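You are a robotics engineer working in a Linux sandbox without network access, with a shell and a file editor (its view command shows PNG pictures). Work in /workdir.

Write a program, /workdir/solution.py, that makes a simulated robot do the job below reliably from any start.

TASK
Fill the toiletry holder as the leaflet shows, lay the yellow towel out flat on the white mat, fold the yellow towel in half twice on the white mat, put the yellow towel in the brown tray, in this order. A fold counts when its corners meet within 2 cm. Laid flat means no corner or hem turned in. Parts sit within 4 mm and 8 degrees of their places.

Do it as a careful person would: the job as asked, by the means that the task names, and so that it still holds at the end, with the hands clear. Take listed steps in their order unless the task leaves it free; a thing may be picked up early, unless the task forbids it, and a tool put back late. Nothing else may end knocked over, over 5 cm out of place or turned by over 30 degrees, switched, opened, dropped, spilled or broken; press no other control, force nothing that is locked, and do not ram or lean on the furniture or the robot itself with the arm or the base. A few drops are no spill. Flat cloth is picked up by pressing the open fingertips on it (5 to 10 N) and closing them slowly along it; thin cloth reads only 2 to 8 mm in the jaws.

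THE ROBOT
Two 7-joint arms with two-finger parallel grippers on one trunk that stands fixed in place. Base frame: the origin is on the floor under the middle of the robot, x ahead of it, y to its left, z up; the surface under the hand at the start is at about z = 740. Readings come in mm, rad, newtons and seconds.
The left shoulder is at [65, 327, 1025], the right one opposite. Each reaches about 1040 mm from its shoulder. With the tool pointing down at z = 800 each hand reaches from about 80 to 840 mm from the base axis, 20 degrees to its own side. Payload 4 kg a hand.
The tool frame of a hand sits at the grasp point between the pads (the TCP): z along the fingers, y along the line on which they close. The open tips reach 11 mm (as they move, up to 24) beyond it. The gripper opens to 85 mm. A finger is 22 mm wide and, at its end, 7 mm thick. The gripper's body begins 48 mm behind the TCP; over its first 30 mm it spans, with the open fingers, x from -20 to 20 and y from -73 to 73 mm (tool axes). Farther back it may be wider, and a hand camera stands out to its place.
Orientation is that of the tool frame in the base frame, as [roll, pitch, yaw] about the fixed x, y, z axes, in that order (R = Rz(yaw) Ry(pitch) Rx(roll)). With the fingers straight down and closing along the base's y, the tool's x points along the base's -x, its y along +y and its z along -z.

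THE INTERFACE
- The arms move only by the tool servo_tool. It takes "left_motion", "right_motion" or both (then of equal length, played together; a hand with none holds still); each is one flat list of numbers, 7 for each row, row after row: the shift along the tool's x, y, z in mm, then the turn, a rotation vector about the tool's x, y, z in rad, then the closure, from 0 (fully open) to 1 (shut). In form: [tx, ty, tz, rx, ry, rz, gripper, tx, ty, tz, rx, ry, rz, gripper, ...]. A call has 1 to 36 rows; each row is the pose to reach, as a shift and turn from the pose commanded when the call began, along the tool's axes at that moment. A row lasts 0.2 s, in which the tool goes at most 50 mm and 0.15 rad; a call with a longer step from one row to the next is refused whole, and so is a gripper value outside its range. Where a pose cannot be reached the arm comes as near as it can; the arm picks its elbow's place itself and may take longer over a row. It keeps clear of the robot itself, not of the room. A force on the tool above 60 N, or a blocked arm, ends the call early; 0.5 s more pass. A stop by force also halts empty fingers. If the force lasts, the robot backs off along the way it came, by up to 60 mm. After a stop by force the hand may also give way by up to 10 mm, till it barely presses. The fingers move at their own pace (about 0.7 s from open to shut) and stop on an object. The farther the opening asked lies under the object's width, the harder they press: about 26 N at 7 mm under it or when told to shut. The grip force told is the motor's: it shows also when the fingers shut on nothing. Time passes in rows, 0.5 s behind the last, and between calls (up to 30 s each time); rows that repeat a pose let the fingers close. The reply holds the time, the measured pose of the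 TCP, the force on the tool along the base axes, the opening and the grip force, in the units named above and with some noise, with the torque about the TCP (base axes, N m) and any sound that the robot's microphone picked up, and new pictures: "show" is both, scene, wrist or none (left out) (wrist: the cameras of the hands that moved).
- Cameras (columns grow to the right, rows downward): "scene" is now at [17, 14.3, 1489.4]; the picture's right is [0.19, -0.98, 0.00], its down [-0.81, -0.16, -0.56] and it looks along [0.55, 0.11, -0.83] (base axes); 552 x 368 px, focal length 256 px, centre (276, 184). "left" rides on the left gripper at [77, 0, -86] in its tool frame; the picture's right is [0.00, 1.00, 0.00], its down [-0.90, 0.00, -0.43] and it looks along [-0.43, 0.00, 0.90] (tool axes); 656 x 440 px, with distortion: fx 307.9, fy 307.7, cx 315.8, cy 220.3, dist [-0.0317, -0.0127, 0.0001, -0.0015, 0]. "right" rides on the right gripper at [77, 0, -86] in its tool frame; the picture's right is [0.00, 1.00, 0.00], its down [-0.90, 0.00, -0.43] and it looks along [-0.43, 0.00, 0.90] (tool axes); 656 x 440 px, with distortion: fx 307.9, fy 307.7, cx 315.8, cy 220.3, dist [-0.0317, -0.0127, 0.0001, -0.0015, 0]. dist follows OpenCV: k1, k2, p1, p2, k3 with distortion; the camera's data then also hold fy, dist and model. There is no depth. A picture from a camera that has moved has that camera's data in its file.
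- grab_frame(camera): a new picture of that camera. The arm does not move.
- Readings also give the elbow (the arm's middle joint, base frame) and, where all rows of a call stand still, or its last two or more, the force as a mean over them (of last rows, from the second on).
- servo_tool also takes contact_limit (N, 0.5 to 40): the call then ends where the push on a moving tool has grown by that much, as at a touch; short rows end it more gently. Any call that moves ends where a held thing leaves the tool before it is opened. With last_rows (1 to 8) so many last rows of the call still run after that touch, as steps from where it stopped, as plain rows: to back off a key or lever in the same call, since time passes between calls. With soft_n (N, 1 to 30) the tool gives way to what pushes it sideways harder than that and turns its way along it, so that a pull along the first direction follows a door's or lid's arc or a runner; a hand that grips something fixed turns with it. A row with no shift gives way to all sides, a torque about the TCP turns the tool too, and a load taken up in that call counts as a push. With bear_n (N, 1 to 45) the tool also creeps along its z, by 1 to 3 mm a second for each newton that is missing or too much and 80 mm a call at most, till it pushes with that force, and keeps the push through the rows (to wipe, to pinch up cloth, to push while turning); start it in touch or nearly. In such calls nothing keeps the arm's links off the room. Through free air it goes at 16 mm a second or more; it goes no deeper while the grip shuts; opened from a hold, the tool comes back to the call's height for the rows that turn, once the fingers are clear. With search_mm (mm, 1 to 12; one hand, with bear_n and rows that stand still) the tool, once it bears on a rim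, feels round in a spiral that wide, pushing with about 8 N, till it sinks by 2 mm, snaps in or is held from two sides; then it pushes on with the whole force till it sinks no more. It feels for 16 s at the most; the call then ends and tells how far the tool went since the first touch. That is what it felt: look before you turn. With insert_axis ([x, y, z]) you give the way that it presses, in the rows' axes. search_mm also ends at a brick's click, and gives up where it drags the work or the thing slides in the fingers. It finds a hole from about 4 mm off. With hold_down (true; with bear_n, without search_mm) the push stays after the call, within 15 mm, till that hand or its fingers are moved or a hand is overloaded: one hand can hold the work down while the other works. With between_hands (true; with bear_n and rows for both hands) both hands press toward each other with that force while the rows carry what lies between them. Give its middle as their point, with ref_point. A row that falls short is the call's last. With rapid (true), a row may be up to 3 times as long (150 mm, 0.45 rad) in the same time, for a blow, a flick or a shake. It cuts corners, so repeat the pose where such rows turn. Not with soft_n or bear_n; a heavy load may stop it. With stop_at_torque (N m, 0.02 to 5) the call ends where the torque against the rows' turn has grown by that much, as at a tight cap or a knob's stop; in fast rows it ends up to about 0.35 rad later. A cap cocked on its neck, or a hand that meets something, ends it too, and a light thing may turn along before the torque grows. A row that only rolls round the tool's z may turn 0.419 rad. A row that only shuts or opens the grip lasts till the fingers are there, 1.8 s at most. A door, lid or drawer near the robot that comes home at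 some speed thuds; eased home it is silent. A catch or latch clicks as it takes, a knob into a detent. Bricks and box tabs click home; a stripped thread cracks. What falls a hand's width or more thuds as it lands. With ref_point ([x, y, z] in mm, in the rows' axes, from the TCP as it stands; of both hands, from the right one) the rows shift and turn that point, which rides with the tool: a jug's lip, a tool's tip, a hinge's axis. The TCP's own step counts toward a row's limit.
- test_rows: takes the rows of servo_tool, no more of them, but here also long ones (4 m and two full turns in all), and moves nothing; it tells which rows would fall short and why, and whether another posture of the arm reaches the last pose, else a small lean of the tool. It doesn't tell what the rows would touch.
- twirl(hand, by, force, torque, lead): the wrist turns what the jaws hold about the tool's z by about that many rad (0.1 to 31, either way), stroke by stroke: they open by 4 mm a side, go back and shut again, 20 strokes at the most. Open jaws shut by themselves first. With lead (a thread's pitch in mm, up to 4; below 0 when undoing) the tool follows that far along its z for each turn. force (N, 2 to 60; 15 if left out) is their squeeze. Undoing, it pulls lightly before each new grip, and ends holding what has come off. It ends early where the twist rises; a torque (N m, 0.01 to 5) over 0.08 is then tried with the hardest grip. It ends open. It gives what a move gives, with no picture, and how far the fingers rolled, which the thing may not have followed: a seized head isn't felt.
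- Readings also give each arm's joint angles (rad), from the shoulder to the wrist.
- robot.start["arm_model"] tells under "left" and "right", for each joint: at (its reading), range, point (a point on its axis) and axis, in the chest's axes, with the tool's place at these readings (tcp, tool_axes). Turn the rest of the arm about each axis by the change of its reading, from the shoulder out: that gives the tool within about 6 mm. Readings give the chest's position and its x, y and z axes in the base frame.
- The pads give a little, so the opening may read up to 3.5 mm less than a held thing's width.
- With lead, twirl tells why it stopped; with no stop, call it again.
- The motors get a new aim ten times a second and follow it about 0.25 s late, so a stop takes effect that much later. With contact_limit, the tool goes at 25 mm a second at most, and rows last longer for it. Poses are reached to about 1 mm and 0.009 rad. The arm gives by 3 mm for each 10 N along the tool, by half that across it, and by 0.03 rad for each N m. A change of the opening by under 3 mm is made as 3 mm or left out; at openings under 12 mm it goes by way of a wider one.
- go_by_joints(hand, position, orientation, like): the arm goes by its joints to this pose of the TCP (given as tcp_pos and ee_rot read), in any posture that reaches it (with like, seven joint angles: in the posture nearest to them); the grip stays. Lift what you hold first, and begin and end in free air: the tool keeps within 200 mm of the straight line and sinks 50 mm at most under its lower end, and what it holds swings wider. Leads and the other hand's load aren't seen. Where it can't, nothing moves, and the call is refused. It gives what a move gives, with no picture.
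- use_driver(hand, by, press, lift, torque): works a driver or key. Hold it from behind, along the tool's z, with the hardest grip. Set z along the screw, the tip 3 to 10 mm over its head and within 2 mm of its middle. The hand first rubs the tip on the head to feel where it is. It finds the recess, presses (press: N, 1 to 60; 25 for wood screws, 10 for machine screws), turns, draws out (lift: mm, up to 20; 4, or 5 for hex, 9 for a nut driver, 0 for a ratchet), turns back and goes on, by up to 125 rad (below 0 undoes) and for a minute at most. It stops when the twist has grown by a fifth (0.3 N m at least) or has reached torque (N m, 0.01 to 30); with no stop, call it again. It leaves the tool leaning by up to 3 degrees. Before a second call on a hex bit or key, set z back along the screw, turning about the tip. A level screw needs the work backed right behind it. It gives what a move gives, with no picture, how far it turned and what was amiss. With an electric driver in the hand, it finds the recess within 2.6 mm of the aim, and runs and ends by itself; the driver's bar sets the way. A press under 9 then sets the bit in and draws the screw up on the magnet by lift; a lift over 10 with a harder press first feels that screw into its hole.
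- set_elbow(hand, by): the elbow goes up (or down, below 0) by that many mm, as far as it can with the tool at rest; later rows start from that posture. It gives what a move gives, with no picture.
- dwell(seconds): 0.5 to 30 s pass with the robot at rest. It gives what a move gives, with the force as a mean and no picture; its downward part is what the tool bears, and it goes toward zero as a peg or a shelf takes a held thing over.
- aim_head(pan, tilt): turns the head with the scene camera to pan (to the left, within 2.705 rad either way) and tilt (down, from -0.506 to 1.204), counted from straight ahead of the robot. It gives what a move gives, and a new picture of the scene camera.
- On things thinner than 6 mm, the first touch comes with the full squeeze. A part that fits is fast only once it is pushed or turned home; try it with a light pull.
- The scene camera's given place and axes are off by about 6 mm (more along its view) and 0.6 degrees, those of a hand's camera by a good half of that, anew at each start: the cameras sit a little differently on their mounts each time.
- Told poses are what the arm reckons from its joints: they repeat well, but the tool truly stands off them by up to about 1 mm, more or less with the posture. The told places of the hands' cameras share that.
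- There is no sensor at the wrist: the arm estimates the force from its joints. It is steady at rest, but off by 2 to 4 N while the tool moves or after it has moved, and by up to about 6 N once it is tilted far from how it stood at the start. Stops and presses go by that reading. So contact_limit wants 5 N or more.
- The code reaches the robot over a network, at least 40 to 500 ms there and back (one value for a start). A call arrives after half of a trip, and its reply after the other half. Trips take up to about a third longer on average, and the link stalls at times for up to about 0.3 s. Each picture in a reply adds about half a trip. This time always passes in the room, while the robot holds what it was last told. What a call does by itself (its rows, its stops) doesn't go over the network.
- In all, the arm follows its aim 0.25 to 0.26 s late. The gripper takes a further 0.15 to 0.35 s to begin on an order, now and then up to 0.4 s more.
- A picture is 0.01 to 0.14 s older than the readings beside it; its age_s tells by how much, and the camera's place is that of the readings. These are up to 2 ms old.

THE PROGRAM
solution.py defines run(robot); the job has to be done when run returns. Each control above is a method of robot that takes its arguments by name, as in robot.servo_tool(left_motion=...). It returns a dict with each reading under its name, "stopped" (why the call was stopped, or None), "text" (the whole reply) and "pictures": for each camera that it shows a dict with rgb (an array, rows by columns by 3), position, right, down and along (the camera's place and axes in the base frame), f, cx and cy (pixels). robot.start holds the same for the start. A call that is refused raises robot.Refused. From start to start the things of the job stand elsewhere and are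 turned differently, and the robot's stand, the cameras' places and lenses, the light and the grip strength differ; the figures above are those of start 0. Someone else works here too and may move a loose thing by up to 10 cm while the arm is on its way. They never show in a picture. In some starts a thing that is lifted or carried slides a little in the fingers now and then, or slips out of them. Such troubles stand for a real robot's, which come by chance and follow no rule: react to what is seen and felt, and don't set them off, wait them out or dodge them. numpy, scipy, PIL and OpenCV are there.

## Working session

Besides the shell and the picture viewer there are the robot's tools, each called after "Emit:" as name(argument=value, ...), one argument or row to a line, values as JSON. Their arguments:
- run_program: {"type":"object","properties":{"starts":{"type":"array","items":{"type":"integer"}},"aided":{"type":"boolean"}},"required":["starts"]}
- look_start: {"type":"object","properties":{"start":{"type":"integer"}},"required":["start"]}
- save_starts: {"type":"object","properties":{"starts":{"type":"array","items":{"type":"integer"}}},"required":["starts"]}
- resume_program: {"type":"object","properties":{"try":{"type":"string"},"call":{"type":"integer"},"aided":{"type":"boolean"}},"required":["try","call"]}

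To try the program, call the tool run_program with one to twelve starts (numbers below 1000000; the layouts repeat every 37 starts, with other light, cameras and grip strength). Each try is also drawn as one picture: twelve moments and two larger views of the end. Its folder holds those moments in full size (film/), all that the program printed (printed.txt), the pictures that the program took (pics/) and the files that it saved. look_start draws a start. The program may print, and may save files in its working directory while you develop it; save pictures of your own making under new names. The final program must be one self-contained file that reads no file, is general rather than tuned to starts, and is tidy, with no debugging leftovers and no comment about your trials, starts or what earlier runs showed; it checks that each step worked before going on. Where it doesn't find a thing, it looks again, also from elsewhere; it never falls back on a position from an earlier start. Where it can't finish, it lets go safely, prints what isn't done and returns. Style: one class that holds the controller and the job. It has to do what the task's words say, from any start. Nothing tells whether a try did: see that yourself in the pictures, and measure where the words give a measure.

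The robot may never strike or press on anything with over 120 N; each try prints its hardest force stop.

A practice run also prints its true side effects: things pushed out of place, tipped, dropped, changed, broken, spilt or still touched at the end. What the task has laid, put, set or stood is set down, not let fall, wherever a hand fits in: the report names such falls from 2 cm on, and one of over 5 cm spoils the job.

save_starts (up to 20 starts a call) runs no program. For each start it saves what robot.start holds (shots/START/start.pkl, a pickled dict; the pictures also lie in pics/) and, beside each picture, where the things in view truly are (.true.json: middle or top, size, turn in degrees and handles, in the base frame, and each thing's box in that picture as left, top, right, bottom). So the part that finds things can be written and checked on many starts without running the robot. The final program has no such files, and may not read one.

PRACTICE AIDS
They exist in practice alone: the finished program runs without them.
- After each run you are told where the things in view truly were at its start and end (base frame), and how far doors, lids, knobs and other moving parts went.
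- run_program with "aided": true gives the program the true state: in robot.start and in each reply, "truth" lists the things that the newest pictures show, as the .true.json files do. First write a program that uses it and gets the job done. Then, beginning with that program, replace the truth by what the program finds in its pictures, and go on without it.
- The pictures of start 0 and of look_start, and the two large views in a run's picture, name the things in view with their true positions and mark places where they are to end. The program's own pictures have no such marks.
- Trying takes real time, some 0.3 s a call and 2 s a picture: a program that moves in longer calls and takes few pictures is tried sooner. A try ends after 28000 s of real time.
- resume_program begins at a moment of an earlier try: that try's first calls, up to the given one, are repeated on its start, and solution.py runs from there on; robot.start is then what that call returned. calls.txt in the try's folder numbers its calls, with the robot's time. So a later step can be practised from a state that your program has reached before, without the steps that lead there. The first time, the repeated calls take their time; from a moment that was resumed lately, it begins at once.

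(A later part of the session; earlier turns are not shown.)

View /tmp/a.png

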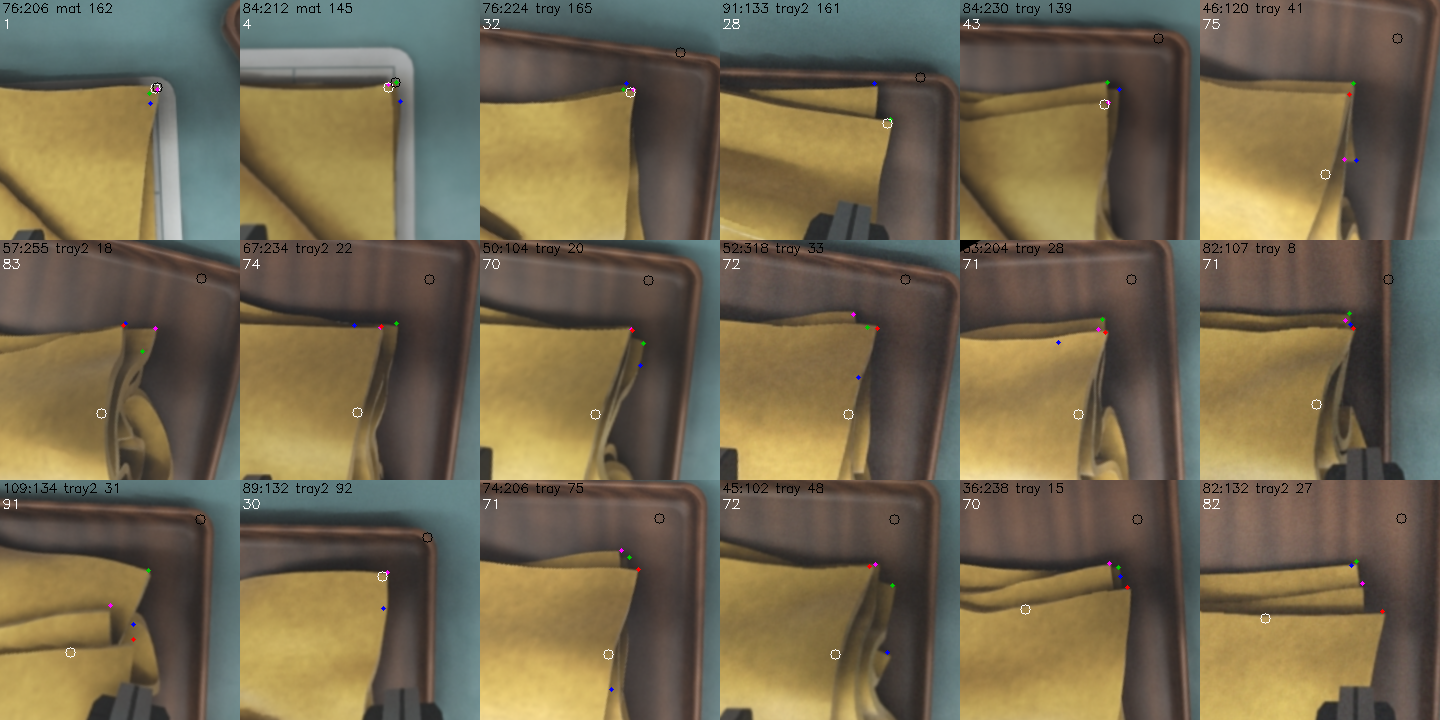

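```bash
cd /workdir; wc -l src/*.py; cat dev/mk.sh; cat src/a_head.py
```

```text
  115 src/a_head.py
  164 src/b_motion.py
  284 src/c_vision.py
  405 src/d_holder.py
   87 src/e_sight.py
  176 src/f_cloth.py
   49 src/g_fold.py
   90 src/h_tray.py
   86 src/z_run.py
 1456 total
#!/bin/bash
# mk.sh [experiment file] : build solution.py ; without argument the clean program
cd /workdir
if [ -z "$1" ]; then cat src/*.py > solution.py; else cat src/*.py $1 dev/harness.py > solution.py; fi
python3 -m py_compile solution.py && wc -l solution.py
python3 dev/smoke.py
"""Fill the toiletry holder, then spread the towel on the mat, fold it twice and put it in the tray.

Lengths are in mm and angles in degrees. A hand's pose is [x, y, z, yaw, lean x, lean y, opening]:
the place of its shut fingertips, the bearing of its camera, and the way the fingers lean from
straight down.
"""
from contextlib import suppress
from itertools import permutations

import cv2
import numpy as np
from scipy.ndimage import gaussian_filter1d, maximum_filter1d
from scipy.optimize import least_squares
from scipy.spatial.transform import Rotation

HANDS = ("left", "right")
SHOULDER = {"left": np.array([60.0, 330.0, 1025.0]), "right": np.array([60.0, -330.0, 1025.0])}
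FULL_OPENING = 85.3
TIP = 24.0  # from the TCP to the shut fingertips
CAMERA = np.array([77.0, 0.0, -86.0 - TIP])  # from the shut fingertips, in the tool's axes
UP = np.array([0.0, 0.0, 1.0])
# The hand as balls [x, y, z, radius] about the shut fingertips; those of a finger ride on its pad.
FINGER_BALLS = np.array([[x, y, z, r] for x in (-7, 7)
                         for y, z, r in ((3.5, -4, 4), (8, -22, 6), (17, -38, 8), (24, -52, 8))], float)
BODY_BALLS = np.array([[0, 48, -88, 18], [0, 15, -95, 22], [0, 10, -125, 36], [0, 0, -170, 48], [0, 0, -230, 48],
                       [50, 10, -135, 20], [82, 12, -118, 19], [82, 32, -118, 19]], float)
DIRECTIONS = np.array([d / np.linalg.norm(d) for d in np.mgrid[-2:3, -2:3, -2:3].reshape(3, -1).T if d.any()])

TABLE = 740.0
TABLE_RGB = np.array([0.37, 0.48, 0.487])  # in white light
TOWEL = 290.0
HOLDER_SIZE = (176.0, 112.0, 28.0)
RECESS_DEPTH = 20.0
SOAP_SIZE = (50.0, 20.0, 45.0)
MAT_SIZE = (340.0, 350.0, 2.0)
TRAY_SIZE = (215.0, 215.0, 24.0)
BOTTLE_RINGS = (((13, -43), (16, -39), (16, 15), (15, 19), (12.5, 23)), ((11.75, 23), (11.75, 43)))
LABEL = 22.0

# The leaflet's steps, with each part's place in the holder as seen from above.
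LEAFLET = {"orange": (-54, 28), "green": (0, 28), "blue": (54, 28),
           "purple": (-54, -28), "red": (0, -28), "soap": (54, -28)}
BOTTLES = [name for name in LEAFLET if name != "soap"]

# Hue, its tolerance, least and most saturation, least brightness.
COLOURS = {"orange": (22, 8, 0.36, 1, 0.3), "green": (112, 28, 0.15, 1, 0.2), "blue": (218, 13, 0.27, 1, 0.2),
           "purple": (293, 30, 0.13, 1, 0.2), "red": (2, 10, 0.31, 1, 0.2), "soap": (0, 17, 0.07, 0.31, 0.36),
           "holder": (38, 8, 0.22, 0.6, 0.3), "tray": (20, 12, 0.2, 0.55, 0.15), "mat": (0, 180, 0, 0.09, 0.5),
           "towel": (43, 13, 0.3, 1, 0.2)}


class Setback(Exception):
    """A step did not come out as it should."""


def unit(v):
    return np.asarray(v, float) / max(np.linalg.norm(v), 1e-9)


def heading(angle):
    return np.array([np.cos(np.radians(angle)), np.sin(np.radians(angle))])


def bearing(v):
    return np.degrees(np.arctan2(v[1], v[0]))


def across(v):
    return np.array([-v[1], v[0]])


def wrap(angle, period=360.0):
    return (angle + period / 2) % period - period / 2


def turn(rotation_vector):
    return Rotation.from_rotvec(np.radians(rotation_vector)).as_matrix()


def frame(pose):
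    """The tool's axes at a pose."""
    return turn([pose[5], -pose[4], 0]) @ turn(pose[3] * UP) @ np.diag([1.0, -1.0, -1.0])


def ring(radius, z, count=36):
    return np.array([[*(radius * heading(a)), z] for a in np.arange(count) * 360 / count])


def rounded_box(size, radius, flat=False):
    """Points whose hull is a box with round edges; with flat, only its upright edges are round."""
    corners = np.array([[x, y, z] for x in (-1, 1) for y in (-1, 1) for z in (-1, 1)])
    inner = np.array(size) / 2 - radius * np.array([1, 1, 0 if flat else 1])
    levels = (0,) if flat else (-1, -0.7, 0, 0.7, 1)
    ball = np.vstack([ring(radius * np.sqrt(1 - s * s), radius * s, 8) for s in levels])
    return ((corners * inner)[:, None] + ball).reshape(-1, 3)


class Job:
    def __init__(self, robot):
        self.robot = robot
        self.state = dict(robot.start)
        self.opening = {h: FULL_OPENING for h in HANDS}
        self.gain = {}
        self.mount = {camera: np.zeros(6) for camera in (*HANDS, "scene")}
        self.seen = {}
        self.filled = []
        self.held = None
        self.towel = None
        self.pinched = {}
        self.tried = []
        self.shapes = {name: [np.vstack([ring(*r) for r in part]) for part in BOTTLE_RINGS] for name in BOTTLES}
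        self.shapes.update(soap=[rounded_box(SOAP_SIZE, 2.5)], holder=[rounded_box(HOLDER_SIZE, 2, True)],
                           mat=[rounded_box(MAT_SIZE, 12, True)], tray=[rounded_box(TRAY_SIZE, 10, True)])
        self.extents = {name: [(part @ DIRECTIONS.T).max(0) for part in parts] for name, parts in self.shapes.items()}
```

```bash
cd /workdir; cat src/g_fold.py src/h_tray.py src/z_run.py
```

```text
    # ---------------------------------------------------------------- folding the towel

    def corner_near(self, view, expected, ahead, side):
        """The towel's corner near where it is expected, as far ahead as any layer reaches there."""
        outline = self.silhouette(view, expected, 45)
        near = [] if outline is None else outline[np.linalg.norm(outline - expected, axis=1) < 40]
        if len(near) < 20:
            raise Setback("the towel has slid away")
        corner = near[(near @ (ahead + side)).argmax()] + 1.5 * (ahead + side)
        return corner + max(((near - corner) @ ahead).max() - 2, 0) * ahead

    def fold(self, outline, layers):
        """Carry a hem over onto the opposite one: the left hem of the flat towel, the near end of the strip."""
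        def stage(points, z, lean, opening=0.0, upright=0):
            poses = {hand: np.array([*point, TABLE + z, bearing(way) + 90, *(lean * way), opening])
                     for hand, point in zip(HANDS, points)}
            if layers == 2:
                poses["left"][4:6] -= (12 + 9 * upright) * across(way)
                poses["right"][3:6] += [-180, *((12 - 11 * upright) * across(way))]
            return poses

        # The second fold pushes its inner layer out; the first one allows for half of that by a shear.
        inset, shear, short, lean = {1: (12, 12, (30, 36), 0), 2: (19, -1, (41, 42), 8)}[layers]
        level = 2 + 10 * layers
        left, right, right_goal, left_goal = np.roll(self.corners(outline), -1 - layers, 0)
        way = unit(left_goal + right_goal - left - right) if layers == 1 else unit(left_goal - left)
        inward = np.array([[-1], [1]]) * across(way)
        if layers == 2:  # the open side of the strip has no single corner
            end = outline[(outline - left) @ inward[0] > 100]
            right = left + 148 * inward[0] + np.percentile((end - left) @ way, 3) * way
        starts = np.array([left, right]) + inset * inward
        goals = starts + (np.array([left_goal, right_goal]) - starts) @ way[:, None] * way
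        self.pinch(stage(starts + 16 * way, 4 * layers, 5 + layers, 38, 1), outline, way, force=6 + 2 * layers)
        self.haul([stage(starts + share * (goals - starts), z, tilt)
                   for share, z, tilt in ((0.12, 35, 6), (0.27, 80, 5), (0.51, 125, 0), (0.72, 85, 0))], step=20, rest=2)
        corners = np.array([self.corner_near(self.look(hand), goal, way, -side)
                            for hand, goal, side in zip(HANDS, (left_goal, right_goal), inward)])
        aside = (corners - [left, right]).mean(0) if layers == 1 else corners[0] - left_goal
        goals += ((corners - goals) @ way)[:, None] * way + (shear + aside @ across(way)) * across(way)
        points = goals - np.outer(short, way)
        self.haul([stage(points - 10 * way, level + 22, lean / 2), stage(points, level + 7, lean)], step=20)
        self.carry([stage(points, level, lean)], step=4)
        # The rear fingers pin the cloth down while the front ones open and smooth the hem forward.
        for openings in ((10, 20, 30), (40, 50, 60, 70, 80)):
            self.carry([stage(points + opening / 2 * way, level, lean, opening) for opening in openings], rest=2)
        self.carry([stage(points + 40 * way, level + 25, lean, 80)], step=5)
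        self.carry([{hand: self.changed(self.pose(hand), z=900) for hand in HANDS}])
        self.towel = (3 * goals + starts).mean(0) / 4

    # ---------------------------------------------------------------- putting the towel away

    def view_tray(self):
        """Look at the tray from high above, following it if it has been moved."""
        mat = self.seen["mat"]["place"]
        elsewhere = [mat + offset for offset in ((150, -330, 0), (-50, -450, 0), (200, -600, 0), (200, -50, 0))]
        self.make_room("right")
        for _ in range(7):
            if "tray" not in self.seen and not elsewhere:
                break
            near = self.seen.pop("tray")["place"] if "tray" in self.seen else elsewhere.pop(0)
            self.travel("right", self.vantage("right", near, 1200))
            tray = self.find(self.look("right"), "tray", near, 260)
            if tray:
                self.seen["tray"] = tray
                if np.linalg.norm(tray["place"][:2] - near[:2]) < 60:
                    return
        raise Setback("the tray is not to be seen")

    def put_in_tray(self, outline):
        """Pinch the folded towel up through all its layers near its open end, and lay it in the tray, crease first."""
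        def stage(s, z, lean, opening=0.0):
            point = middle + s * way - 18 * across(way)
            return {"right": np.array([*point, TABLE + z, bearing(way) - 90, *(lean * way), opening])}

        middle, (way, _), (length, _) = self.box(outline)
        self.make_room("right")
        self.pinch(stage(length / 2 - 59, 14, 0, 68), outline, way, ridge=16)
        if self.width("right") < 12:
            raise Setback("not all layers of the towel are in the fingers")
        self.haul([stage(39, 125, 0)], step=20)
        for _ in range(4):
            middle, way = self.seen["tray"]["place"][:2], heading(wrap(bearing(self.seen["tray"]["turn"][:, 0]), 90))
            self.haul([stage(0, 125, 15)], step=18)
            tray = self.fit([self.look("right")], "tray", self.seen["tray"], (4, 4, 0.1, 0.05, 0.05, 2))
            if tray["support"] > 0.4:
                break
            self.view_tray()
        # The lean keeps the loose hems off the floor while the crease end is drawn out.
        path = ((-12, 92, 42), (-10, 70, 42), (30, 58, 42), (84, 56, 42), (68, 40, 34), (56, 26, 8), (56, 22, 0))
        self.haul([stage(*place) for place in path], step=14)
        self.release(stage, way)
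        self.carry([{"right": self.changed(self.pose("right"), z=900)}], step=20)
        self.towel = middle + 35 * way

    def release(self, stage, way):
        self.carry([stage(56 - i, 22 + i, 0, 16 + 4 * i) for i in range(1, 9)] + [stage(48, 70, 0, 48)], step=8, rest=0)

    def draw_flat(self, outline):
        """Slide the towel's crease end to the tray's near wall, which draws out the ridge that the pinch has left."""
        def stage(s, z):
            return {"right": np.array([*(middle + s * way + aside * across(way)), TABLE + z, bearing(way) - 90, 0, 0, 0])}

        middle, way = self.seen["tray"]["place"][:2], heading(wrap(bearing(self.seen["tray"]["turn"][:, 0]), 90))
        along, aside = (outline - middle) @ way, (self.box(outline)[0] - middle) @ across(way) - 8
        crease = along[abs((outline - middle) @ across(way) - aside) < 20].min()
        self.carry([stage(crease + 22, 150), stage(crease + 22, 52)], rest=0)
        self.carry([stage(crease + 22, 10)], step=5, contact_limit=5)
        start, length = self.pose("right"), max(crease + 96, 0)
        self.play({"right": [self.changed(start, [*(-s * way), 0]) for s in (0, *np.arange(0, length, 6), length, length)]}, bear_n=5)
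        self.carry([{"right": self.changed(self.pose("right"), z=900)}], step=20)
        self.towel = middle - 20 * way

    def shake_out(self, outline):
        """Lift the towel by the top layer of its far right corner, so that it falls open, and draw it out over the mat."""
        def stage(point, z, opening=0.0):
            return {"right": np.array([*point, TABLE + z, bearing(way) - 90, 0, 0, opening])}

        way, left = self.box(outline)[1]
        places = (outline[::12, None] + outline[::12]).reshape(-1, 2) / 2
        depths = np.array([cv2.pointPolygonTest(outline.astype(np.float32), tuple(place), True) for place in places])
        places = places[depths >= min(depths.max(), 26)]
        grip = places[(places @ (way - left)).argmax()] - 16 * way
        self.make_room("right")
        for opening in (34, 28, 42, 60):
            try:
                self.pinch(stage(grip, 6, opening))
                if self.width("right") < 5.4 or opening > 40:
                    break
            except Setback:
                if opening == 60:
                    raise
            self.let_go()
        y = self.seen["mat"]["place"][1] - 45
        self.haul([stage(grip, 60), stage(grip - 40 * way, 250), stage((500, (grip[1] + y) / 2), 380), stage((420, y), 385)],
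                  step=30, rest=4)
        self.haul([stage((x, y), z) for x, z in ((435, 320), (525, 185), (630, 50), (650, 22))], step=30)
        self.carry([stage((650 + opening / 2, y), 18, opening) for opening in (10, 30, 50, 70, 70)] + [stage((685, y), 160, 70)])
        self.towel = np.array([555, y])

    # ---------------------------------------------------------------- the job

    def folds(self, outline):
        """How many neat folds an outline shows, or None if the towel lies untidily."""
        corners, (length, width) = self.corners(outline), self.box(outline)[2]
        hems = np.linalg.norm(corners - np.roll(corners, 1, 0), axis=1)
        if self.area(outline) > 0.92 * TOWEL ** 2 and hems.min() > TOWEL - 20:
            return 0 if (self.tips(outline)[1] < 14).sum() == 4 else None
        if self.area(outline) > 0.85 * length * width and hems.min() > TOWEL / 2 - 15 and width < TOWEL / 2 + 16:
            if abs(length - TOWEL - 5) < 18:
                return 1
            if abs(length - TOWEL / 2 - 5) < 15:
                return 2
        return None

    def lies_on(self, points, name, size):
        thing = self.seen[name]
        return (abs((points - thing["place"][:2]) @ thing["turn"][:2, :2]) < np.array(size[:2]) / 2).all()

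    def is_put_away(self, outline):
        """Whether the towel lies in the tray and is still folded."""
        sides = self.box(outline)[2]
        return (self.lies_on(outline, "tray", np.add(TRAY_SIZE, 6)) and sides.max() < TOWEL / 2 + 28
                and self.area(outline) > max(0.2 * TOWEL ** 2, 0.8 * sides.prod()))

    def tend_towel(self):
        """Spread, fold and put away the towel, judging after each step what it needs next."""
        self.view_tray()
        self.calibrate("right", "tray")
        reached, setbacks, laid_in_tray = None, 0, False
        for _ in range(30):
            try:
                outline = self.view_towel()
                if laid_in_tray and not self.is_put_away(outline):
                    self.view_tray()
                if laid_in_tray and self.is_put_away(outline):
                    return
                folds, laid_in_tray = self.folds(outline), False
                in_order = folds == 0 or (None not in (folds, reached) and folds <= reached + 1)
                in_place = folds == reached == 2 or self.lies_on(outline, "mat", np.add(MAT_SIZE, 30))
                reached = folds if in_order and in_place and setbacks < 3 else None
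                if reached == 2:
                    self.put_in_tray(outline)
                    self.draw_flat(self.view_towel())
                    laid_in_tray = True
                elif reached is not None:
                    self.fold(outline, reached + 1)
                elif setbacks % 4 == 3 or self.area(outline) < 0.34 * TOWEL ** 2 or self.lies_on(outline.mean(0), "tray", TRAY_SIZE):
                    self.shake_out(outline)
                else:
                    self.spread(outline)
                setbacks = 0
            except Setback as setback:
                print(f"Trying again: {setback}.")
                setbacks += 1
                self.let_go()
                self.part_hands()
        raise Setback("the towel does not come right")

    def withdraw(self):
        """Set down whatever the hands still hold, and park them."""
        for step in (self.free_left_hand if self.held else self.let_go, self.part_hands):
            try:
                step()
            except (Setback, self.robot.Refused) as trouble:
                print(f"The hands may not be clear: {trouble}.")

    def run(self):
        steps = [("finding the things", self.survey), ("filling the holder", self.fill_holder),
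                 ("making room for the towel", self.clear_mat),
                 ("spreading, folding and putting away the towel", self.tend_towel),
                 ("checking the holder once more", self.fill_holder)]
        try:
            while steps:
                steps[0][1]()
                steps.pop(0)
            print("Done.")
        except (Setback, self.robot.Refused) as trouble:
            print(f"Not done: {'; '.join(name for name, _ in steps)} ({trouble}).")
        finally:
            self.withdraw()


def run(robot):
    Job(robot).run()
```

```bash
cd /workdir; cat src/e_sight.py; cat dev/g.py
```

```text
    # ---------------------------------------------------------------- seeing the towel

    def silhouette(self, view, near, within=280):
        """The towel's outline on the table, counter-clockwise with a point each mm, or None if it is not in view."""
        h, s, _ = np.moveaxis(view["hsv"], -1, 0)
        yellow = self.likeness(view, "towel") * (abs(wrap(h - COLOURS["towel"][0])) < 2 * COLOURS["towel"][1])
        core = self.mask(view, "towel") & (s > 0.38)
        if "holder" in self.seen:
            holder = self.seen["holder"]
            block = holder["place"] + rounded_box(np.add(HOLDER_SIZE, 8), 1, True) @ holder["turn"].T
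            cover = np.zeros(core.shape, np.uint8)
            cv2.fillConvexPoly(cover, cv2.convexHull(self.project(view, block).round().astype(np.int32)), 1)
            yellow, core = yellow * (cover == 0), core & (cover == 0)
        half, level = 480, TABLE + 6
        yellow, core = (self.from_above(view, image, near, half, level, 1) for image in (yellow, core))
        _, labels = cv2.connectedComponents(cv2.erode(np.uint8(core > 0.5), np.ones((7, 7))))
        weights = np.bincount(labels[half - within:half + within, half - within:half + within].ravel())[1:]
        if not weights.size or weights.max() < 0.06 * within ** 2:
            return None
        core = labels == weights.argmax() + 1
        cloth = (yellow > 0.42 * np.median(yellow[core])) & (cv2.dilate(np.uint8(core), np.ones((31, 31))) > 0)
        contours, _ = cv2.findContours(cv2.morphologyEx(np.uint8(cloth), cv2.MORPH_OPEN, np.ones((3, 3))),
                                       cv2.RETR_EXTERNAL, cv2.CHAIN_APPROX_NONE)
        contour = max(contours, key=cv2.contourArea)
        contour = contour[::1 if cv2.contourArea(contour, True) > 0 else -1, 0] + (np.array(near[:2]) - half)
        closed = gaussian_filter1d(contour, 1.5, axis=0, mode="wrap")[[*range(len(contour)), 0]]
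        run = np.append(0, np.linalg.norm(np.diff(closed, axis=0), axis=1).cumsum())
        return np.array([np.interp(np.arange(run[-1]), run, coordinate) for coordinate in closed.T]).T

    @staticmethod
    def area(outline):
        return cv2.contourArea(outline.astype(np.float32))

    @staticmethod
    def box(outline):
        """The middle, axes and side lengths of the least rectangle round an outline; the first axis is nearest x."""
        angle = wrap(cv2.minAreaRect(outline.astype(np.float32))[2], 90)
        axes = np.array([heading(angle), heading(angle + 90)])
        local = outline @ axes.T
        return (local.min(0) + local.max(0)) / 2 @ axes, axes, np.ptp(local, axis=0)

    def corners(self, outline):
        """The corners of a squarish outline: near right, far right, far left, near left."""
        axes = self.box(outline)[1]
        diagonals = np.array([[-1, -1], [1, -1], [1, 1], [-1, 1]]) @ axes
        return outline[(outline @ diagonals.T).argmax(0)] + 1.5 * diagonals

    @staticmethod
    def tips(outline):
        """The outline's pointed places, each with how far it is from a clean right angle."""
        def bend(arm):
            back, ahead = outline - np.roll(outline, arm, 0), np.roll(outline, -arm, 0) - outline
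            return wrap(bearing(ahead.T) - bearing(back.T))

        sharp = bend(14)
        peaks = np.flatnonzero((sharp > 40) & (sharp == maximum_filter1d(sharp, 31, mode="wrap")))
        return peaks, (abs(sharp - 85) + abs(bend(40) - 88))[peaks] / 2

    def view_towel(self):
        """Look at the towel from high above, following it if it has been moved. Returns its outline."""
        mat = self.seen["mat"]["place"][:2]
        elsewhere = [mat + offset for offset in ((-70, -380), (0, 0), (150, -330), (0, -650), (0, 300))]
        for _ in range(9):
            if self.towel is None and not elsewhere:
                break
            near = elsewhere.pop(0) if self.towel is None else self.towel
            hand = "left" if near[1] > -100 else "right"
            self.make_room(hand)
            self.travel(hand, self.vantage(hand, near, 1200))
            outline = self.silhouette(self.look(hand), near)
            self.towel = None if outline is None else self.box(outline)[0]
            if outline is not None and np.linalg.norm(self.towel - near) < 45:
                return outline
        raise Setback("the towel is not to be seen")

    def lies_as_seen(self, view, outline, point):
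        """Whether a close view shows the towel's edge near a point where the outline has it."""
        distance = np.linalg.norm(outline - point[:2], axis=1)
        near = distance < distance.min() + 50
        inward = across((np.roll(outline, -3, 0) - np.roll(outline, 3, 0)).T).T[near] / 6
        agreed = []
        for depth in (8, -8):
            points = np.c_[outline[near] + depth * inward, np.full(near.sum(), TABLE + 6)]
            yellow = self.sample(self.mask(view, "towel"), self.project(view, points)[None])[0] > 0.5
            agreed += list((yellow == (depth > 0))[~self.hidden(view, "towel", points)])
        return len(agreed) < 20 or np.mean(agreed) > 0.75
import sys; sys.path.insert(0,'/workdir/dev')
from cl import *
O=pickle.load(open('/tmp/cl.pkl','rb'))
def measure(self,view,corner,way,N=30,cap=0.09,lam=0.018,floor=0.02):
    axes = np.array([way, -across(way)])
    steps = np.arange(-80, 20, 0.5)
    grid = corner + np.stack(np.meshgrid(steps, steps, indexing="ij"), -1) @ axes
    pixels = self.project(view, np.dstack([grid, np.full(grid.shape[:2], TABLE + 28)]))
    yellow = self.sample(self.likeness(view, "towel"), pixels)
    yellow /= np.median(yellow[60:100, 60:100])
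    def hem(image):
        image = gaussian_filter1d(image, 2, axis=1)
        def drop(reach): return np.roll(image, reach, 0) - np.roll(image, -reach, 0)
        edge = np.clip((drop(2) - np.clip(np.roll(drop(2),5,0),0,None) - floor) / cap, 0, 1) * (np.roll(image, 3, 0) > 0.4)
        total = np.zeros_like(edge)
        for _ in range(N):
            total = edge + maximum_filter1d(np.roll(total, 2, 1), 3, axis=0)
        return total / N
    score = hem(yellow) + hem(yellow.T).T - lam * (steps[:, None] + steps)
    score[:70]=score[:,:70]=-9
    top = np.unravel_index(score.argmax(), score.shape)
    T=self.onto(view,pixels[top],TABLE+28)
    beyond=pixels[top[0]-4:,top[1]-4:][yellow[top[0]-4:,top[1]-4:]>0.36]
    P=np.array([self.onto(view,p,TABLE+16) for p in beyond[::1]]) if len(beyond) else T[None]
    d=np.linalg.norm(((P-T)[:,:2]@axes.T).clip(0),axis=1)
    return d.max(),T,P[d.argmax()]
if __name__=='__main__':
    V=[view(o) for o in O]
    R=[]
    for o,(j,v) in zip(O,V):
        g,T,E=measure(j,v,o['c'],o['way']); o['res']=(g,T,E)
        t=o['T']; A=np.array([o['way'],-across(o['way'])]); top=t[t[:,2].argmax()]; d=(t[:,:2]-top[:2])@A.T; vis=np.linalg.norm(d.clip(0),axis=1).max()
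        R.append((o['kind'],gap(t),vis,g,*((T-top)[:2]@A.T)))
    for kind in ('mat','tray','mat2','tray2'):
        print(kind,' '.join('%.0f/%.0f/%.0f'%r[1:4] for r in sorted(R) if r[0]==kind))
    X=np.array([r[1:] for r in R]); print('err',np.percentile(X[:,2]-X[:,1],[2,10,50,90,98]).round(1),'T',np.percentile(X[:,3:],[2,10,50,90,98],axis=0).T.round(1))
    def ex(im,px,j,v,o):
        g,T,E=o['res']; cv2.circle(im,px(T),5,(255,255,255),1); cv2.circle(im,px(E),5,(0,0,0),1); cv2.putText(im,'%.0f'%g,(2,28),0,.45,(255,255,255),1)
    bad=np.argsort(-abs(X[:,2]-X[:,1]))[:18]; sheet([tile(O[i],extra=ex) for i in bad])
```

```bash
cd /workdir; cat src/b_motion.py src/f_cloth.py
```

```text
    # ---------------------------------------------------------------- arms

    def pose(self, hand):
        axes = Rotation.from_euler("xyz", self.state[hand + "_ee_rot"]).as_matrix()
        return self.pose_at(hand, self.state[hand + "_tcp_pos"] + TIP * axes[:, 2], axes, self.opening[hand])

    @staticmethod
    def pose_at(hand, tips, axes, opening):
        lean = unit(axes[:2, 2]) * np.degrees(np.arccos(np.clip(-axes[2, 2], -1, 1)))
        yaw = bearing(turn([-lean[1], lean[0], 0]) @ axes[:, 0])
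        outward = bearing(tips - SHOULDER[hand])
        return np.array([*tips, outward + wrap(yaw - outward), *lean, opening])

    @staticmethod
    def changed(pose, shift=(0, 0, 0), z=None, opening=None):
        pose = np.array(pose, float)
        pose[:3] += shift
        pose[2] = pose[2] if z is None else z
        pose[6] = pose[6] if opening is None else opening
        return pose

    def width(self, hand):
        return self.state[hand + "_gripper_width"]

    @staticmethod
    def slack(hand, pose):
        """Roughly how far, in mm, a pose lies inside what the arm reaches with its elbow up."""
        upper_arm, forearm, wrist_to_tips = 420.8, 314.4, 309.5 + TIP
        fingers = frame(pose)[:, 2]
        wrist = pose[:3] - wrist_to_tips * fingers - SHOULDER[hand]
        span = np.linalg.norm(wrist)
        if not 270 < span < 705:
            return min(705 - span, span - 270)
        slope = np.arcsin(wrist[2] / span) - np.arccos((span ** 2 + forearm ** 2 - upper_arm ** 2) / (2 * span * forearm))
        bend = np.degrees(np.arccos(np.append(unit(wrist[:2]) * np.cos(slope), np.sin(slope)) @ fingers))
        roll = abs(pose[3] - bearing(wrist))
        return min(705 - span, span - 270, 3 * (108 - bend), 3 * (152 - roll))

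    @staticmethod
    def balls(pose):
        """Balls that cover a hand at this pose: their centres, their radii, and which lie behind the fingertips."""
        half = np.vstack([FINGER_BALLS + [0, pose[6] / 2, 0, 0], BODY_BALLS])
        balls = np.vstack([half, half * [1, -1, 1, 1]])
        return pose[:3] + balls[:, :3] @ frame(pose).T, balls[:, 3], balls[:, 2] < -30

    def clearance(self, pose, ignore=(), fingertips=True):
        """The least gap between a hand at this pose, with or without its fingertips, and the things on the table."""
        centres, radii, behind = self.balls(pose)
        gaps = [(centres[:, 2] - radii - TABLE)[behind].min()]
        for name, thing in self.seen.items():
            if name not in ignore and name != "mat":
                along = (centres - thing["place"]) @ thing["turn"] @ DIRECTIONS.T
                gaps += [((along - extent).max(1) - radii)[behind | fingertips].min() for extent in self.extents[name]]
        return min(gaps)

    def arrange(self, poses, pinching=False):
        """The hands' poses, leaning as far as their reach, each other and the things on the table demand.

        Each keeps the height of its lowest edge. Hands that are to pinch keep their two fingertips
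        level with each other as far as they can.
        """
        def dip(pose):
            return abs(frame(pose)[2, :2]) @ [11, pose[6] / 2 + 7]

        def leaned(x):
            new = {}
            for (hand, pose), (along, aside) in zip(poses.items(), x.reshape(-1, 2)):
                lean = along * heading(pose[3]) + aside * heading(pose[3] + 90) / (6 if pinching else 1)
                lowest_edge = 7 * np.tanh(along / 15) * heading(pose[3]) * pinching
                new[hand] = pose + [*lowest_edge, 0, 0, *lean, 0]
                new[hand][2] += dip(new[hand]) - dip(pose)
            return new

        def misfit(x):
            new = leaned(x)
            room = [self.slack(hand, pose) - 8 for hand, pose in new.items()]
            room += [(self.clearance(pose, fingertips=False) - 10) / 2 for pose in new.values()]
            if len(new) == 2:
                (left, left_radii, _), (right, right_radii, _) = map(self.balls, new.values())
                room.append((np.linalg.norm(left[:, None] - right, axis=2) - left_radii[:, None] - right_radii).min() - 16)
            return np.append(0.12 * x, np.minimum(room, 0))

        return leaned(least_squares(misfit, np.zeros(2 * len(poses)), x_scale=20, max_nfev=15, ftol=1e-3).x)

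    def within_reach(self, hand, pose):
        """The pose, leaning toward or away from the shoulder as far as the reach demands."""
        outward = unit((pose[:3] - SHOULDER[hand])[:2])
        options = [np.array(pose) + [0, 0, 0, 0, *(lean * outward), 0] for lean in sorted(range(-30, 61), key=abs)]
        return max(options, key=lambda option: min(self.slack(hand, option), 0))

    def motion(self, hand, poses):
        """Poses as the flat list of rows that the robot takes."""
        now = self.pose(hand)
        axes = frame(now)
        return [float(v) for pose in poses for v in (
            *(pose[:3] - TIP * frame(pose)[:, 2] - now[:3] + TIP * axes[:, 2]) @ axes,
            *Rotation.from_matrix(axes.T @ frame(pose)).as_rotvec(), np.clip(1 - pose[6] / FULL_OPENING, 0, 1))]

    def play(self, rows, **options):
        """Run rows of poses, one list for each hand. Returns why they ended early, or None."""
        for first in range(0, len(next(iter(rows.values()))), 36):
            part = {hand: poses[first:first + 36] for hand, poses in rows.items()}
            reply = self.robot.servo_tool(**{hand + "_motion": self.motion(hand, part[hand]) for hand in part}, **options)
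            self.state.update(reply)
            self.opening.update({hand: poses[-1][6] for hand, poses in part.items()})
            miss = max(np.linalg.norm(self.pose(hand)[:6] - poses[-1][:6]) for hand, poses in part.items())
            if reply["stopped"] or ("out of reach" in reply["text"] and miss > 4):
                return reply["stopped"] or "out of reach"
        return None

    def follow(self, paths, step=42, rest=1, **options):
        """Take the hands in step through their lists of poses. Returns why they ended early, or None."""
        rows = {hand: [self.pose(hand)] for hand in paths}
        for goals in zip(*paths.values()):
            legs = [np.asarray(goal, float) - rows[hand][-1] for hand, goal in zip(paths, goals)]
            count = int(max(max(np.linalg.norm(leg[:3]) / step, np.linalg.norm(leg[3:6]) / 7) for leg in legs)) + 1
            for hand, leg in zip(paths, legs):
                rows[hand] += [rows[hand][-1] + leg * (i + 1) / count for i in range(count)]
        return self.play({hand: poses[1:] + poses[-1:] * rest for hand, poses in rows.items()}, **options)

    def move(self, paths, **options):
        """Follow paths that nothing should get in the way of."""
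        stopped = self.follow(paths, **options)
        if stopped:
            raise Setback(f"a move ended early: {stopped}")

    def travel(self, hand, goal, height=925):
        """Go to a pose by way of a height at which the hand clears what stands on the table."""
        now = self.pose(hand)
        level = max(height, min(now[2], goal[2]))
        up = [self.within_reach(hand, self.changed(now, z=level))] if now[2] < level - 5 else []
        over = [self.within_reach(hand, self.changed(goal, z=level))] if goal[2] < level - 5 else []
        self.move({hand: up + over + [goal]})

    def set_opening(self, hand, opening):
        self.play({hand: [self.changed(self.pose(hand), opening=opening)] * 3})

    def take_posture(self, hand):
        """Bring an arm, elbow up, to the pose from which it works."""
        side = 1 if hand == "left" else -1
        orientation = Rotation.from_matrix(frame([0, 0, 0, 90 * side, 0, 0])).as_euler("xyz").tolist()
        for x, y, z in ((450, 330, 1050), (480, 420, 1100), (520, 260, 1020)):
            try:
                return self.state.update(self.robot.go_by_joints(
                    hand=hand, position=[x, y * side, z], orientation=orientation, like=[0, 0.4, 0, 1.5, 0, 1.2, -1.57]))
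            except self.robot.Refused:
                continue
        raise Setback(f"the {hand} arm cannot take its posture")

    def over(self, hand, point, height, yaw, lean=(0, 0)):
        """A pose with the hand's camera at a height above a point, which it sees clear of the fingers."""
        aside = max(0.22 - unit(lean) @ heading(yaw) * np.tan(np.radians(np.linalg.norm(lean))), 0) * (height - TABLE)
        pose = np.array([*(point[:2] + aside * heading(yaw)), height, yaw, *lean, self.opening[hand]], float)
        return self.changed(pose, -frame(pose) @ CAMERA)

    def vantage(self, hand, point, height):
        """A pose from which the hand's camera sees a wide field round a point, clear of the fingers."""
        for lean in range(12, 50, 2):
            aside = np.tan(np.radians(12 - lean)) * (height - TABLE)
            pose = np.array([point[0] + aside, point[1], height, 0, lean, 0, FULL_OPENING * (self.opening[hand] > 0)])
            pose = self.changed(pose, -frame(pose) @ CAMERA)
            if self.slack(hand, pose) > 8:
                break
        return pose

    # ---------------------------------------------------------------- handling cloth

    def carry(self, stages, **options):
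        """Take the hands in step through stages, each a pose for each hand. Returns why they ended early, or None."""
        stages = [self.arrange(stage) for stage in stages]
        return self.follow({hand: [stage[hand] for stage in stages] for hand in stages[0]}, **options)

    def can_carry(self, stages):
        """Whether the two arms get through the stages."""
        stages = [self.arrange(stage) for stage in stages]
        motions = {hand + "_motion": self.motion(hand, [stage[hand] for stage in stages]) for hand in HANDS}
        try:
            return "fall short" not in self.robot.test_rows(**motions)["text"]
        except self.robot.Refused:
            return False

    def holding(self):
        """The hands that have cloth between their fingers."""
        return [hand for hand in self.pinched if self.opening[hand] == 0 and self.width(hand) > 1.5]

    def haul(self, stages, one_is_enough=False, **options):
        """Carry cloth through stages."""
        stopped = self.carry(stages, **options)
        if stopped and one_is_enough and len(self.holding()) == 1:
            stopped = self.carry(stages, **options)
        if stopped or len(self.holding()) < (1 if one_is_enough else len(self.pinched)):
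            raise Setback(f"the towel has not come along: {stopped or 'the fingers are empty'}")

    def work_jaws(self, openings, still=(0, 0), sink=0, **options):
        """Take the jaws through lists of openings, while the finger on the side still stays in its place.

        The fingertips rise as they open; sink is how far the hands follow them down by full opening.
        Returns why the rows ended early, or None.
        """
        def row(hand, i):
            opening = openings[hand][i]
            # A slight rise and fall keeps the rows from waiting for the fingers.
            rise = 0.3 * (i % 2) - sink * (opening / FULL_OPENING) ** 2
            return self.changed(self.pose(hand), [*np.multiply(still, (openings[hand][0] - opening) / 2), rise], opening=opening)

        return self.play({hand: [row(hand, i) for i in range(len(openings[hand]))] for hand in openings}, **options)

    def pinch(self, grips, outline=None, still=(0, 0), ridge=4, force=8):
        """Press the open fingertips on the cloth, if it still has the outline given, and close them slowly along it."""
        self.pinched = grips = self.arrange(grips, pinching=True)
        if self.carry([{hand: self.changed(grip, z=z) for hand, grip in grips.items()} for z in (900, 815)]):
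            raise Setback("the hands cannot get at the towel")
        if outline is not None and not all(self.lies_as_seen(self.look(hand), outline, grips[hand]) for hand in grips):
            raise Setback("the towel has moved")
        self.move({hand: [self.changed(grip, 24 * UP)] for hand, grip in grips.items()}, step=20, rest=0)
        self.follow({hand: [grip] for hand, grip in grips.items()}, step=5, contact_limit=7)
        for _ in range(3):
            starts = {hand: min(self.width(hand), grip[6]) for hand, grip in grips.items()}
            count = int(max(max(starts.values()) - ridge - 9, 0) / 3.6) + 1
            if not self.work_jaws({hand: [start] * 3 + [*np.linspace(start, min(start, ridge + 9), count)] + [ridge] * 3
                                   for hand, start in starts.items()}, still, bear_n=force):
                break
        self.play({hand: [self.changed(self.pose(hand), opening=0)] * 3 for hand in grips})
        for _ in range(2):  # jaws that have stalled on the ridge of cloth grip firmly from a fresh start
            weak = [hand for hand in self.holding() if self.state[hand + "_grip_force"] < 12]
            if weak:
                self.work_jaws({hand: [12] * 3 + [0] * 4 for hand in weak})
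        if len(self.holding()) < len(grips):
            raise Setback("missed the towel")

    def let_go(self):
        """Lay what the hands hold of the towel back where they took it, open them and rise."""
        holding = self.holding()
        if holding:
            self.carry([{hand: self.changed(self.pinched[hand], 40 * UP, opening=0) for hand in holding}], step=20)
        if holding:
            self.carry([{hand: self.changed(self.pose(hand), z=TABLE + 10) for hand in holding}], step=5, contact_limit=8)
        self.work_jaws({hand: [np.clip(self.width(hand) + 30, self.opening[hand], FULL_OPENING)] * 4 for hand in HANDS})
        self.carry([{hand: self.changed(self.pose(hand), z=max(self.pose(hand)[2], 900)) for hand in HANDS}])

    def part_hands(self):
        """Park both hands; one that is hemmed in by the other waits till that one has gone, or goes by its joints."""
        for hand in HANDS:
            with suppress(Setback):
                self.make_room(hand)
        for hand, other in zip(HANDS, HANDS[::-1]):
            try:
                self.make_room(other)
            except Setback:
                self.take_posture(hand)

    # ---------------------------------------------------------------- spreading the towel

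    def towel_place(self):
        """Where the middle of the flat towel is to lie."""
        mat = self.seen["mat"]["place"]
        return mat[:2] + [np.interp(mat[0], (530, 630), (-1, -11)), np.clip(self.room_on_mat() - TOWEL / 2 - 30, -30, -12)]

    def hems(self, outline):
        """Ways to lift the towel, the likeliest to unfold it first.

        Each is two pinches on the ends of what looks like a hem, and the way along x in which the
        cloth is to trail when it is laid down.
        """
        def pinch_at(corner, way):
            side = np.roll(outline, -corner, 0)[way * np.arange(8, 69, 10)]
            inward = unit(side[4] - side[0])
            kink = np.ptp(wrap(bearing(np.diff(side, axis=0).T) - bearing(inward)))
            point = side[2] + np.interp(spread, (0, 0.2), (6, 11)) * way * across(inward)
            used = sum(np.linalg.norm(outline[corner] - place) < 60 for place in self.tried[-4:])
            on_tray = self.lies_on(point, "tray", np.add(TRAY_SIZE, 30))
            return np.append(point, bearing(inward)), kink / 3 + 15 * used + 40 * on_tray

        tips = dict(zip(*self.tips(outline)))
        for direction in np.array([heading(angle) for angle in range(0, 360, 45)]):
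            if all(np.linalg.norm(outline[(outline @ direction).argmax()] - outline[tip]) > 50 for tip in tips):
                tips[(outline @ direction).argmax()] = 50
        spread = max(self.area(outline) / TOWEL ** 2 - 0.45, 0)
        options = []
        for first, second in permutations(tips, 2):
            (left, left_flaw), (right, right_flaw) = pinch_at(first, -1), pinch_at(second, 1)
            length = np.linalg.norm(outline[second] - outline[first])
            inward = across(unit(outline[second] - outline[first]))
            if np.linalg.norm(left[:2] - right[:2]) > 65 and length < TOWEL + 20:
                bulge = ((outline[first] - outline) @ inward).max()
                whole = abs(length - TOWEL + 5) < 13 and max(tips[first], tips[second]) < 12 and bulge < 10
                cost = (tips[first] + tips[second] + left_flaw + right_flaw + spread * max(TOWEL - 10 - length, 0)
                        + bulge / 3 + abs(wrap(np.array([left[2], right[2]]) - bearing(inward))).sum() / 8 - 25 * whole)
                options += [(cost + abs(bearing(trail * inward)) / 15, dict(zip(HANDS[::trail], (left, right))), trail)
                            for trail in (1, -1) if abs(bearing(trail * inward)) < 125]
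        return [option[1:] for option in sorted(options, key=lambda option: option[0])]

    def spread(self, outline):
        """Lift the towel by two corners, draw the hem taut, and lay the towel down on the mat."""
        def abreast(middle, z, apart, swing=0.0, lean=0.0, opening=0.0):
            return {hand: np.array([*(middle + side * apart / 2 * heading(90 + swing * wrap(bearing(hem) - 90))), z,
                                    yaws[hand] + swing * (grips[hand][3] - yaws[hand]), lean, 0, opening])
                    for hand, side in zip(HANDS, (1, -1))}

        def at(s, z, apart, opening=0.0):
            """The hands at a distance from where the held hem is to lie."""
            lean = np.interp(z, (775, 995), (0, 28)) * (trail > 0)
            return abreast(self.towel_place() + [trail * (s - TOWEL / 2 - 7), 0], z, apart, 0, lean, opening)

        for pinches, trail in self.hems(outline)[:12]:
            grips, yaws = {}, {}
            for hand, side in zip(HANDS, (1, -1)):
                point, swing = pinches[hand][:2], wrap(pinches[hand][2] - bearing([trail, 0]))
                roll = 90 * side + swing - bearing(point - SHOULDER[hand][:2])
                yaws[hand] = 90 * side * (1 if abs(roll) < 140 else -1)
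                grips[hand] = np.array([*point, TABLE + 4, yaws[hand] + swing, 0, 0, 40])
            hem, start = grips["left"][:2] - grips["right"][:2], (grips["left"][:2] + grips["right"][:2]) / 2
            forearms = [grips[hand][:2] + 150 * unit((SHOULDER[hand] - grips[hand][:3])[:2]) for hand in HANDS]
            if min(np.linalg.norm(grips[hand][:2] - forearm) for hand, forearm in zip(HANDS, forearms[::-1])) < 135:
                continue
            apart = min(np.linalg.norm(hem) - 4, TOWEL - 30)
            goal = self.towel_place() + [68 * trail, 0]
            lift = [{hand: self.changed(grip, z=800, opening=0) for hand, grip in grips.items()},
                    *(abreast(start + share * (goal - start), z, apart, swing)
                      for share, z, swing in ((0, 870, 0.9), (0.15, 940, 0.55), (0.5, 1020, 0.1))), at(220, 1040, apart)]
            if self.can_carry([{hand: self.changed(grip, z=900) for hand, grip in grips.items()}, grips, *lift]):
                break
        else:
            raise Setback("the arms cannot get at a hem of the towel")
        self.tried += [grip[:2] for grip in grips.values()]
        self.pinch(grips, outline)
        self.haul(lift[:1], step=20)
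        self.haul(lift[1:], True, step=36)
        if apart < TOWEL - 45 and len(self.holding()) == 2:
            self.carry([at(220, 1040, TOWEL - 16)], step=4, contact_limit=6)
            apart = np.linalg.norm(self.pose("left")[:2] - self.pose("right")[:2]) - 6
        self.haul([at(s, z, apart) for s, z in ((310, 1025), (305, 995), (270, 970), (175, 890), (95, 810), (54, 775))],
                  True, step=30, rest=0)
        self.haul([at(s, z, apart) for s, z in ((57, 760), (63, 747))], True, step=10, rest=0)
        # As they open, the outer fingers smooth the hem out.
        self.carry([*(at(63 - 5 * i, 745, apart, 10 * i) for i in range(1, 6)), *(at(33, z, apart, 50) for z in (745, 775))],
                   rest=0)
        self.carry([{hand: self.changed(self.pose(hand), z=900) for hand in HANDS}])
        self.tried = [pose[:2] for pose in at(15, 0, apart).values()]
        self.towel = self.towel_place()
```

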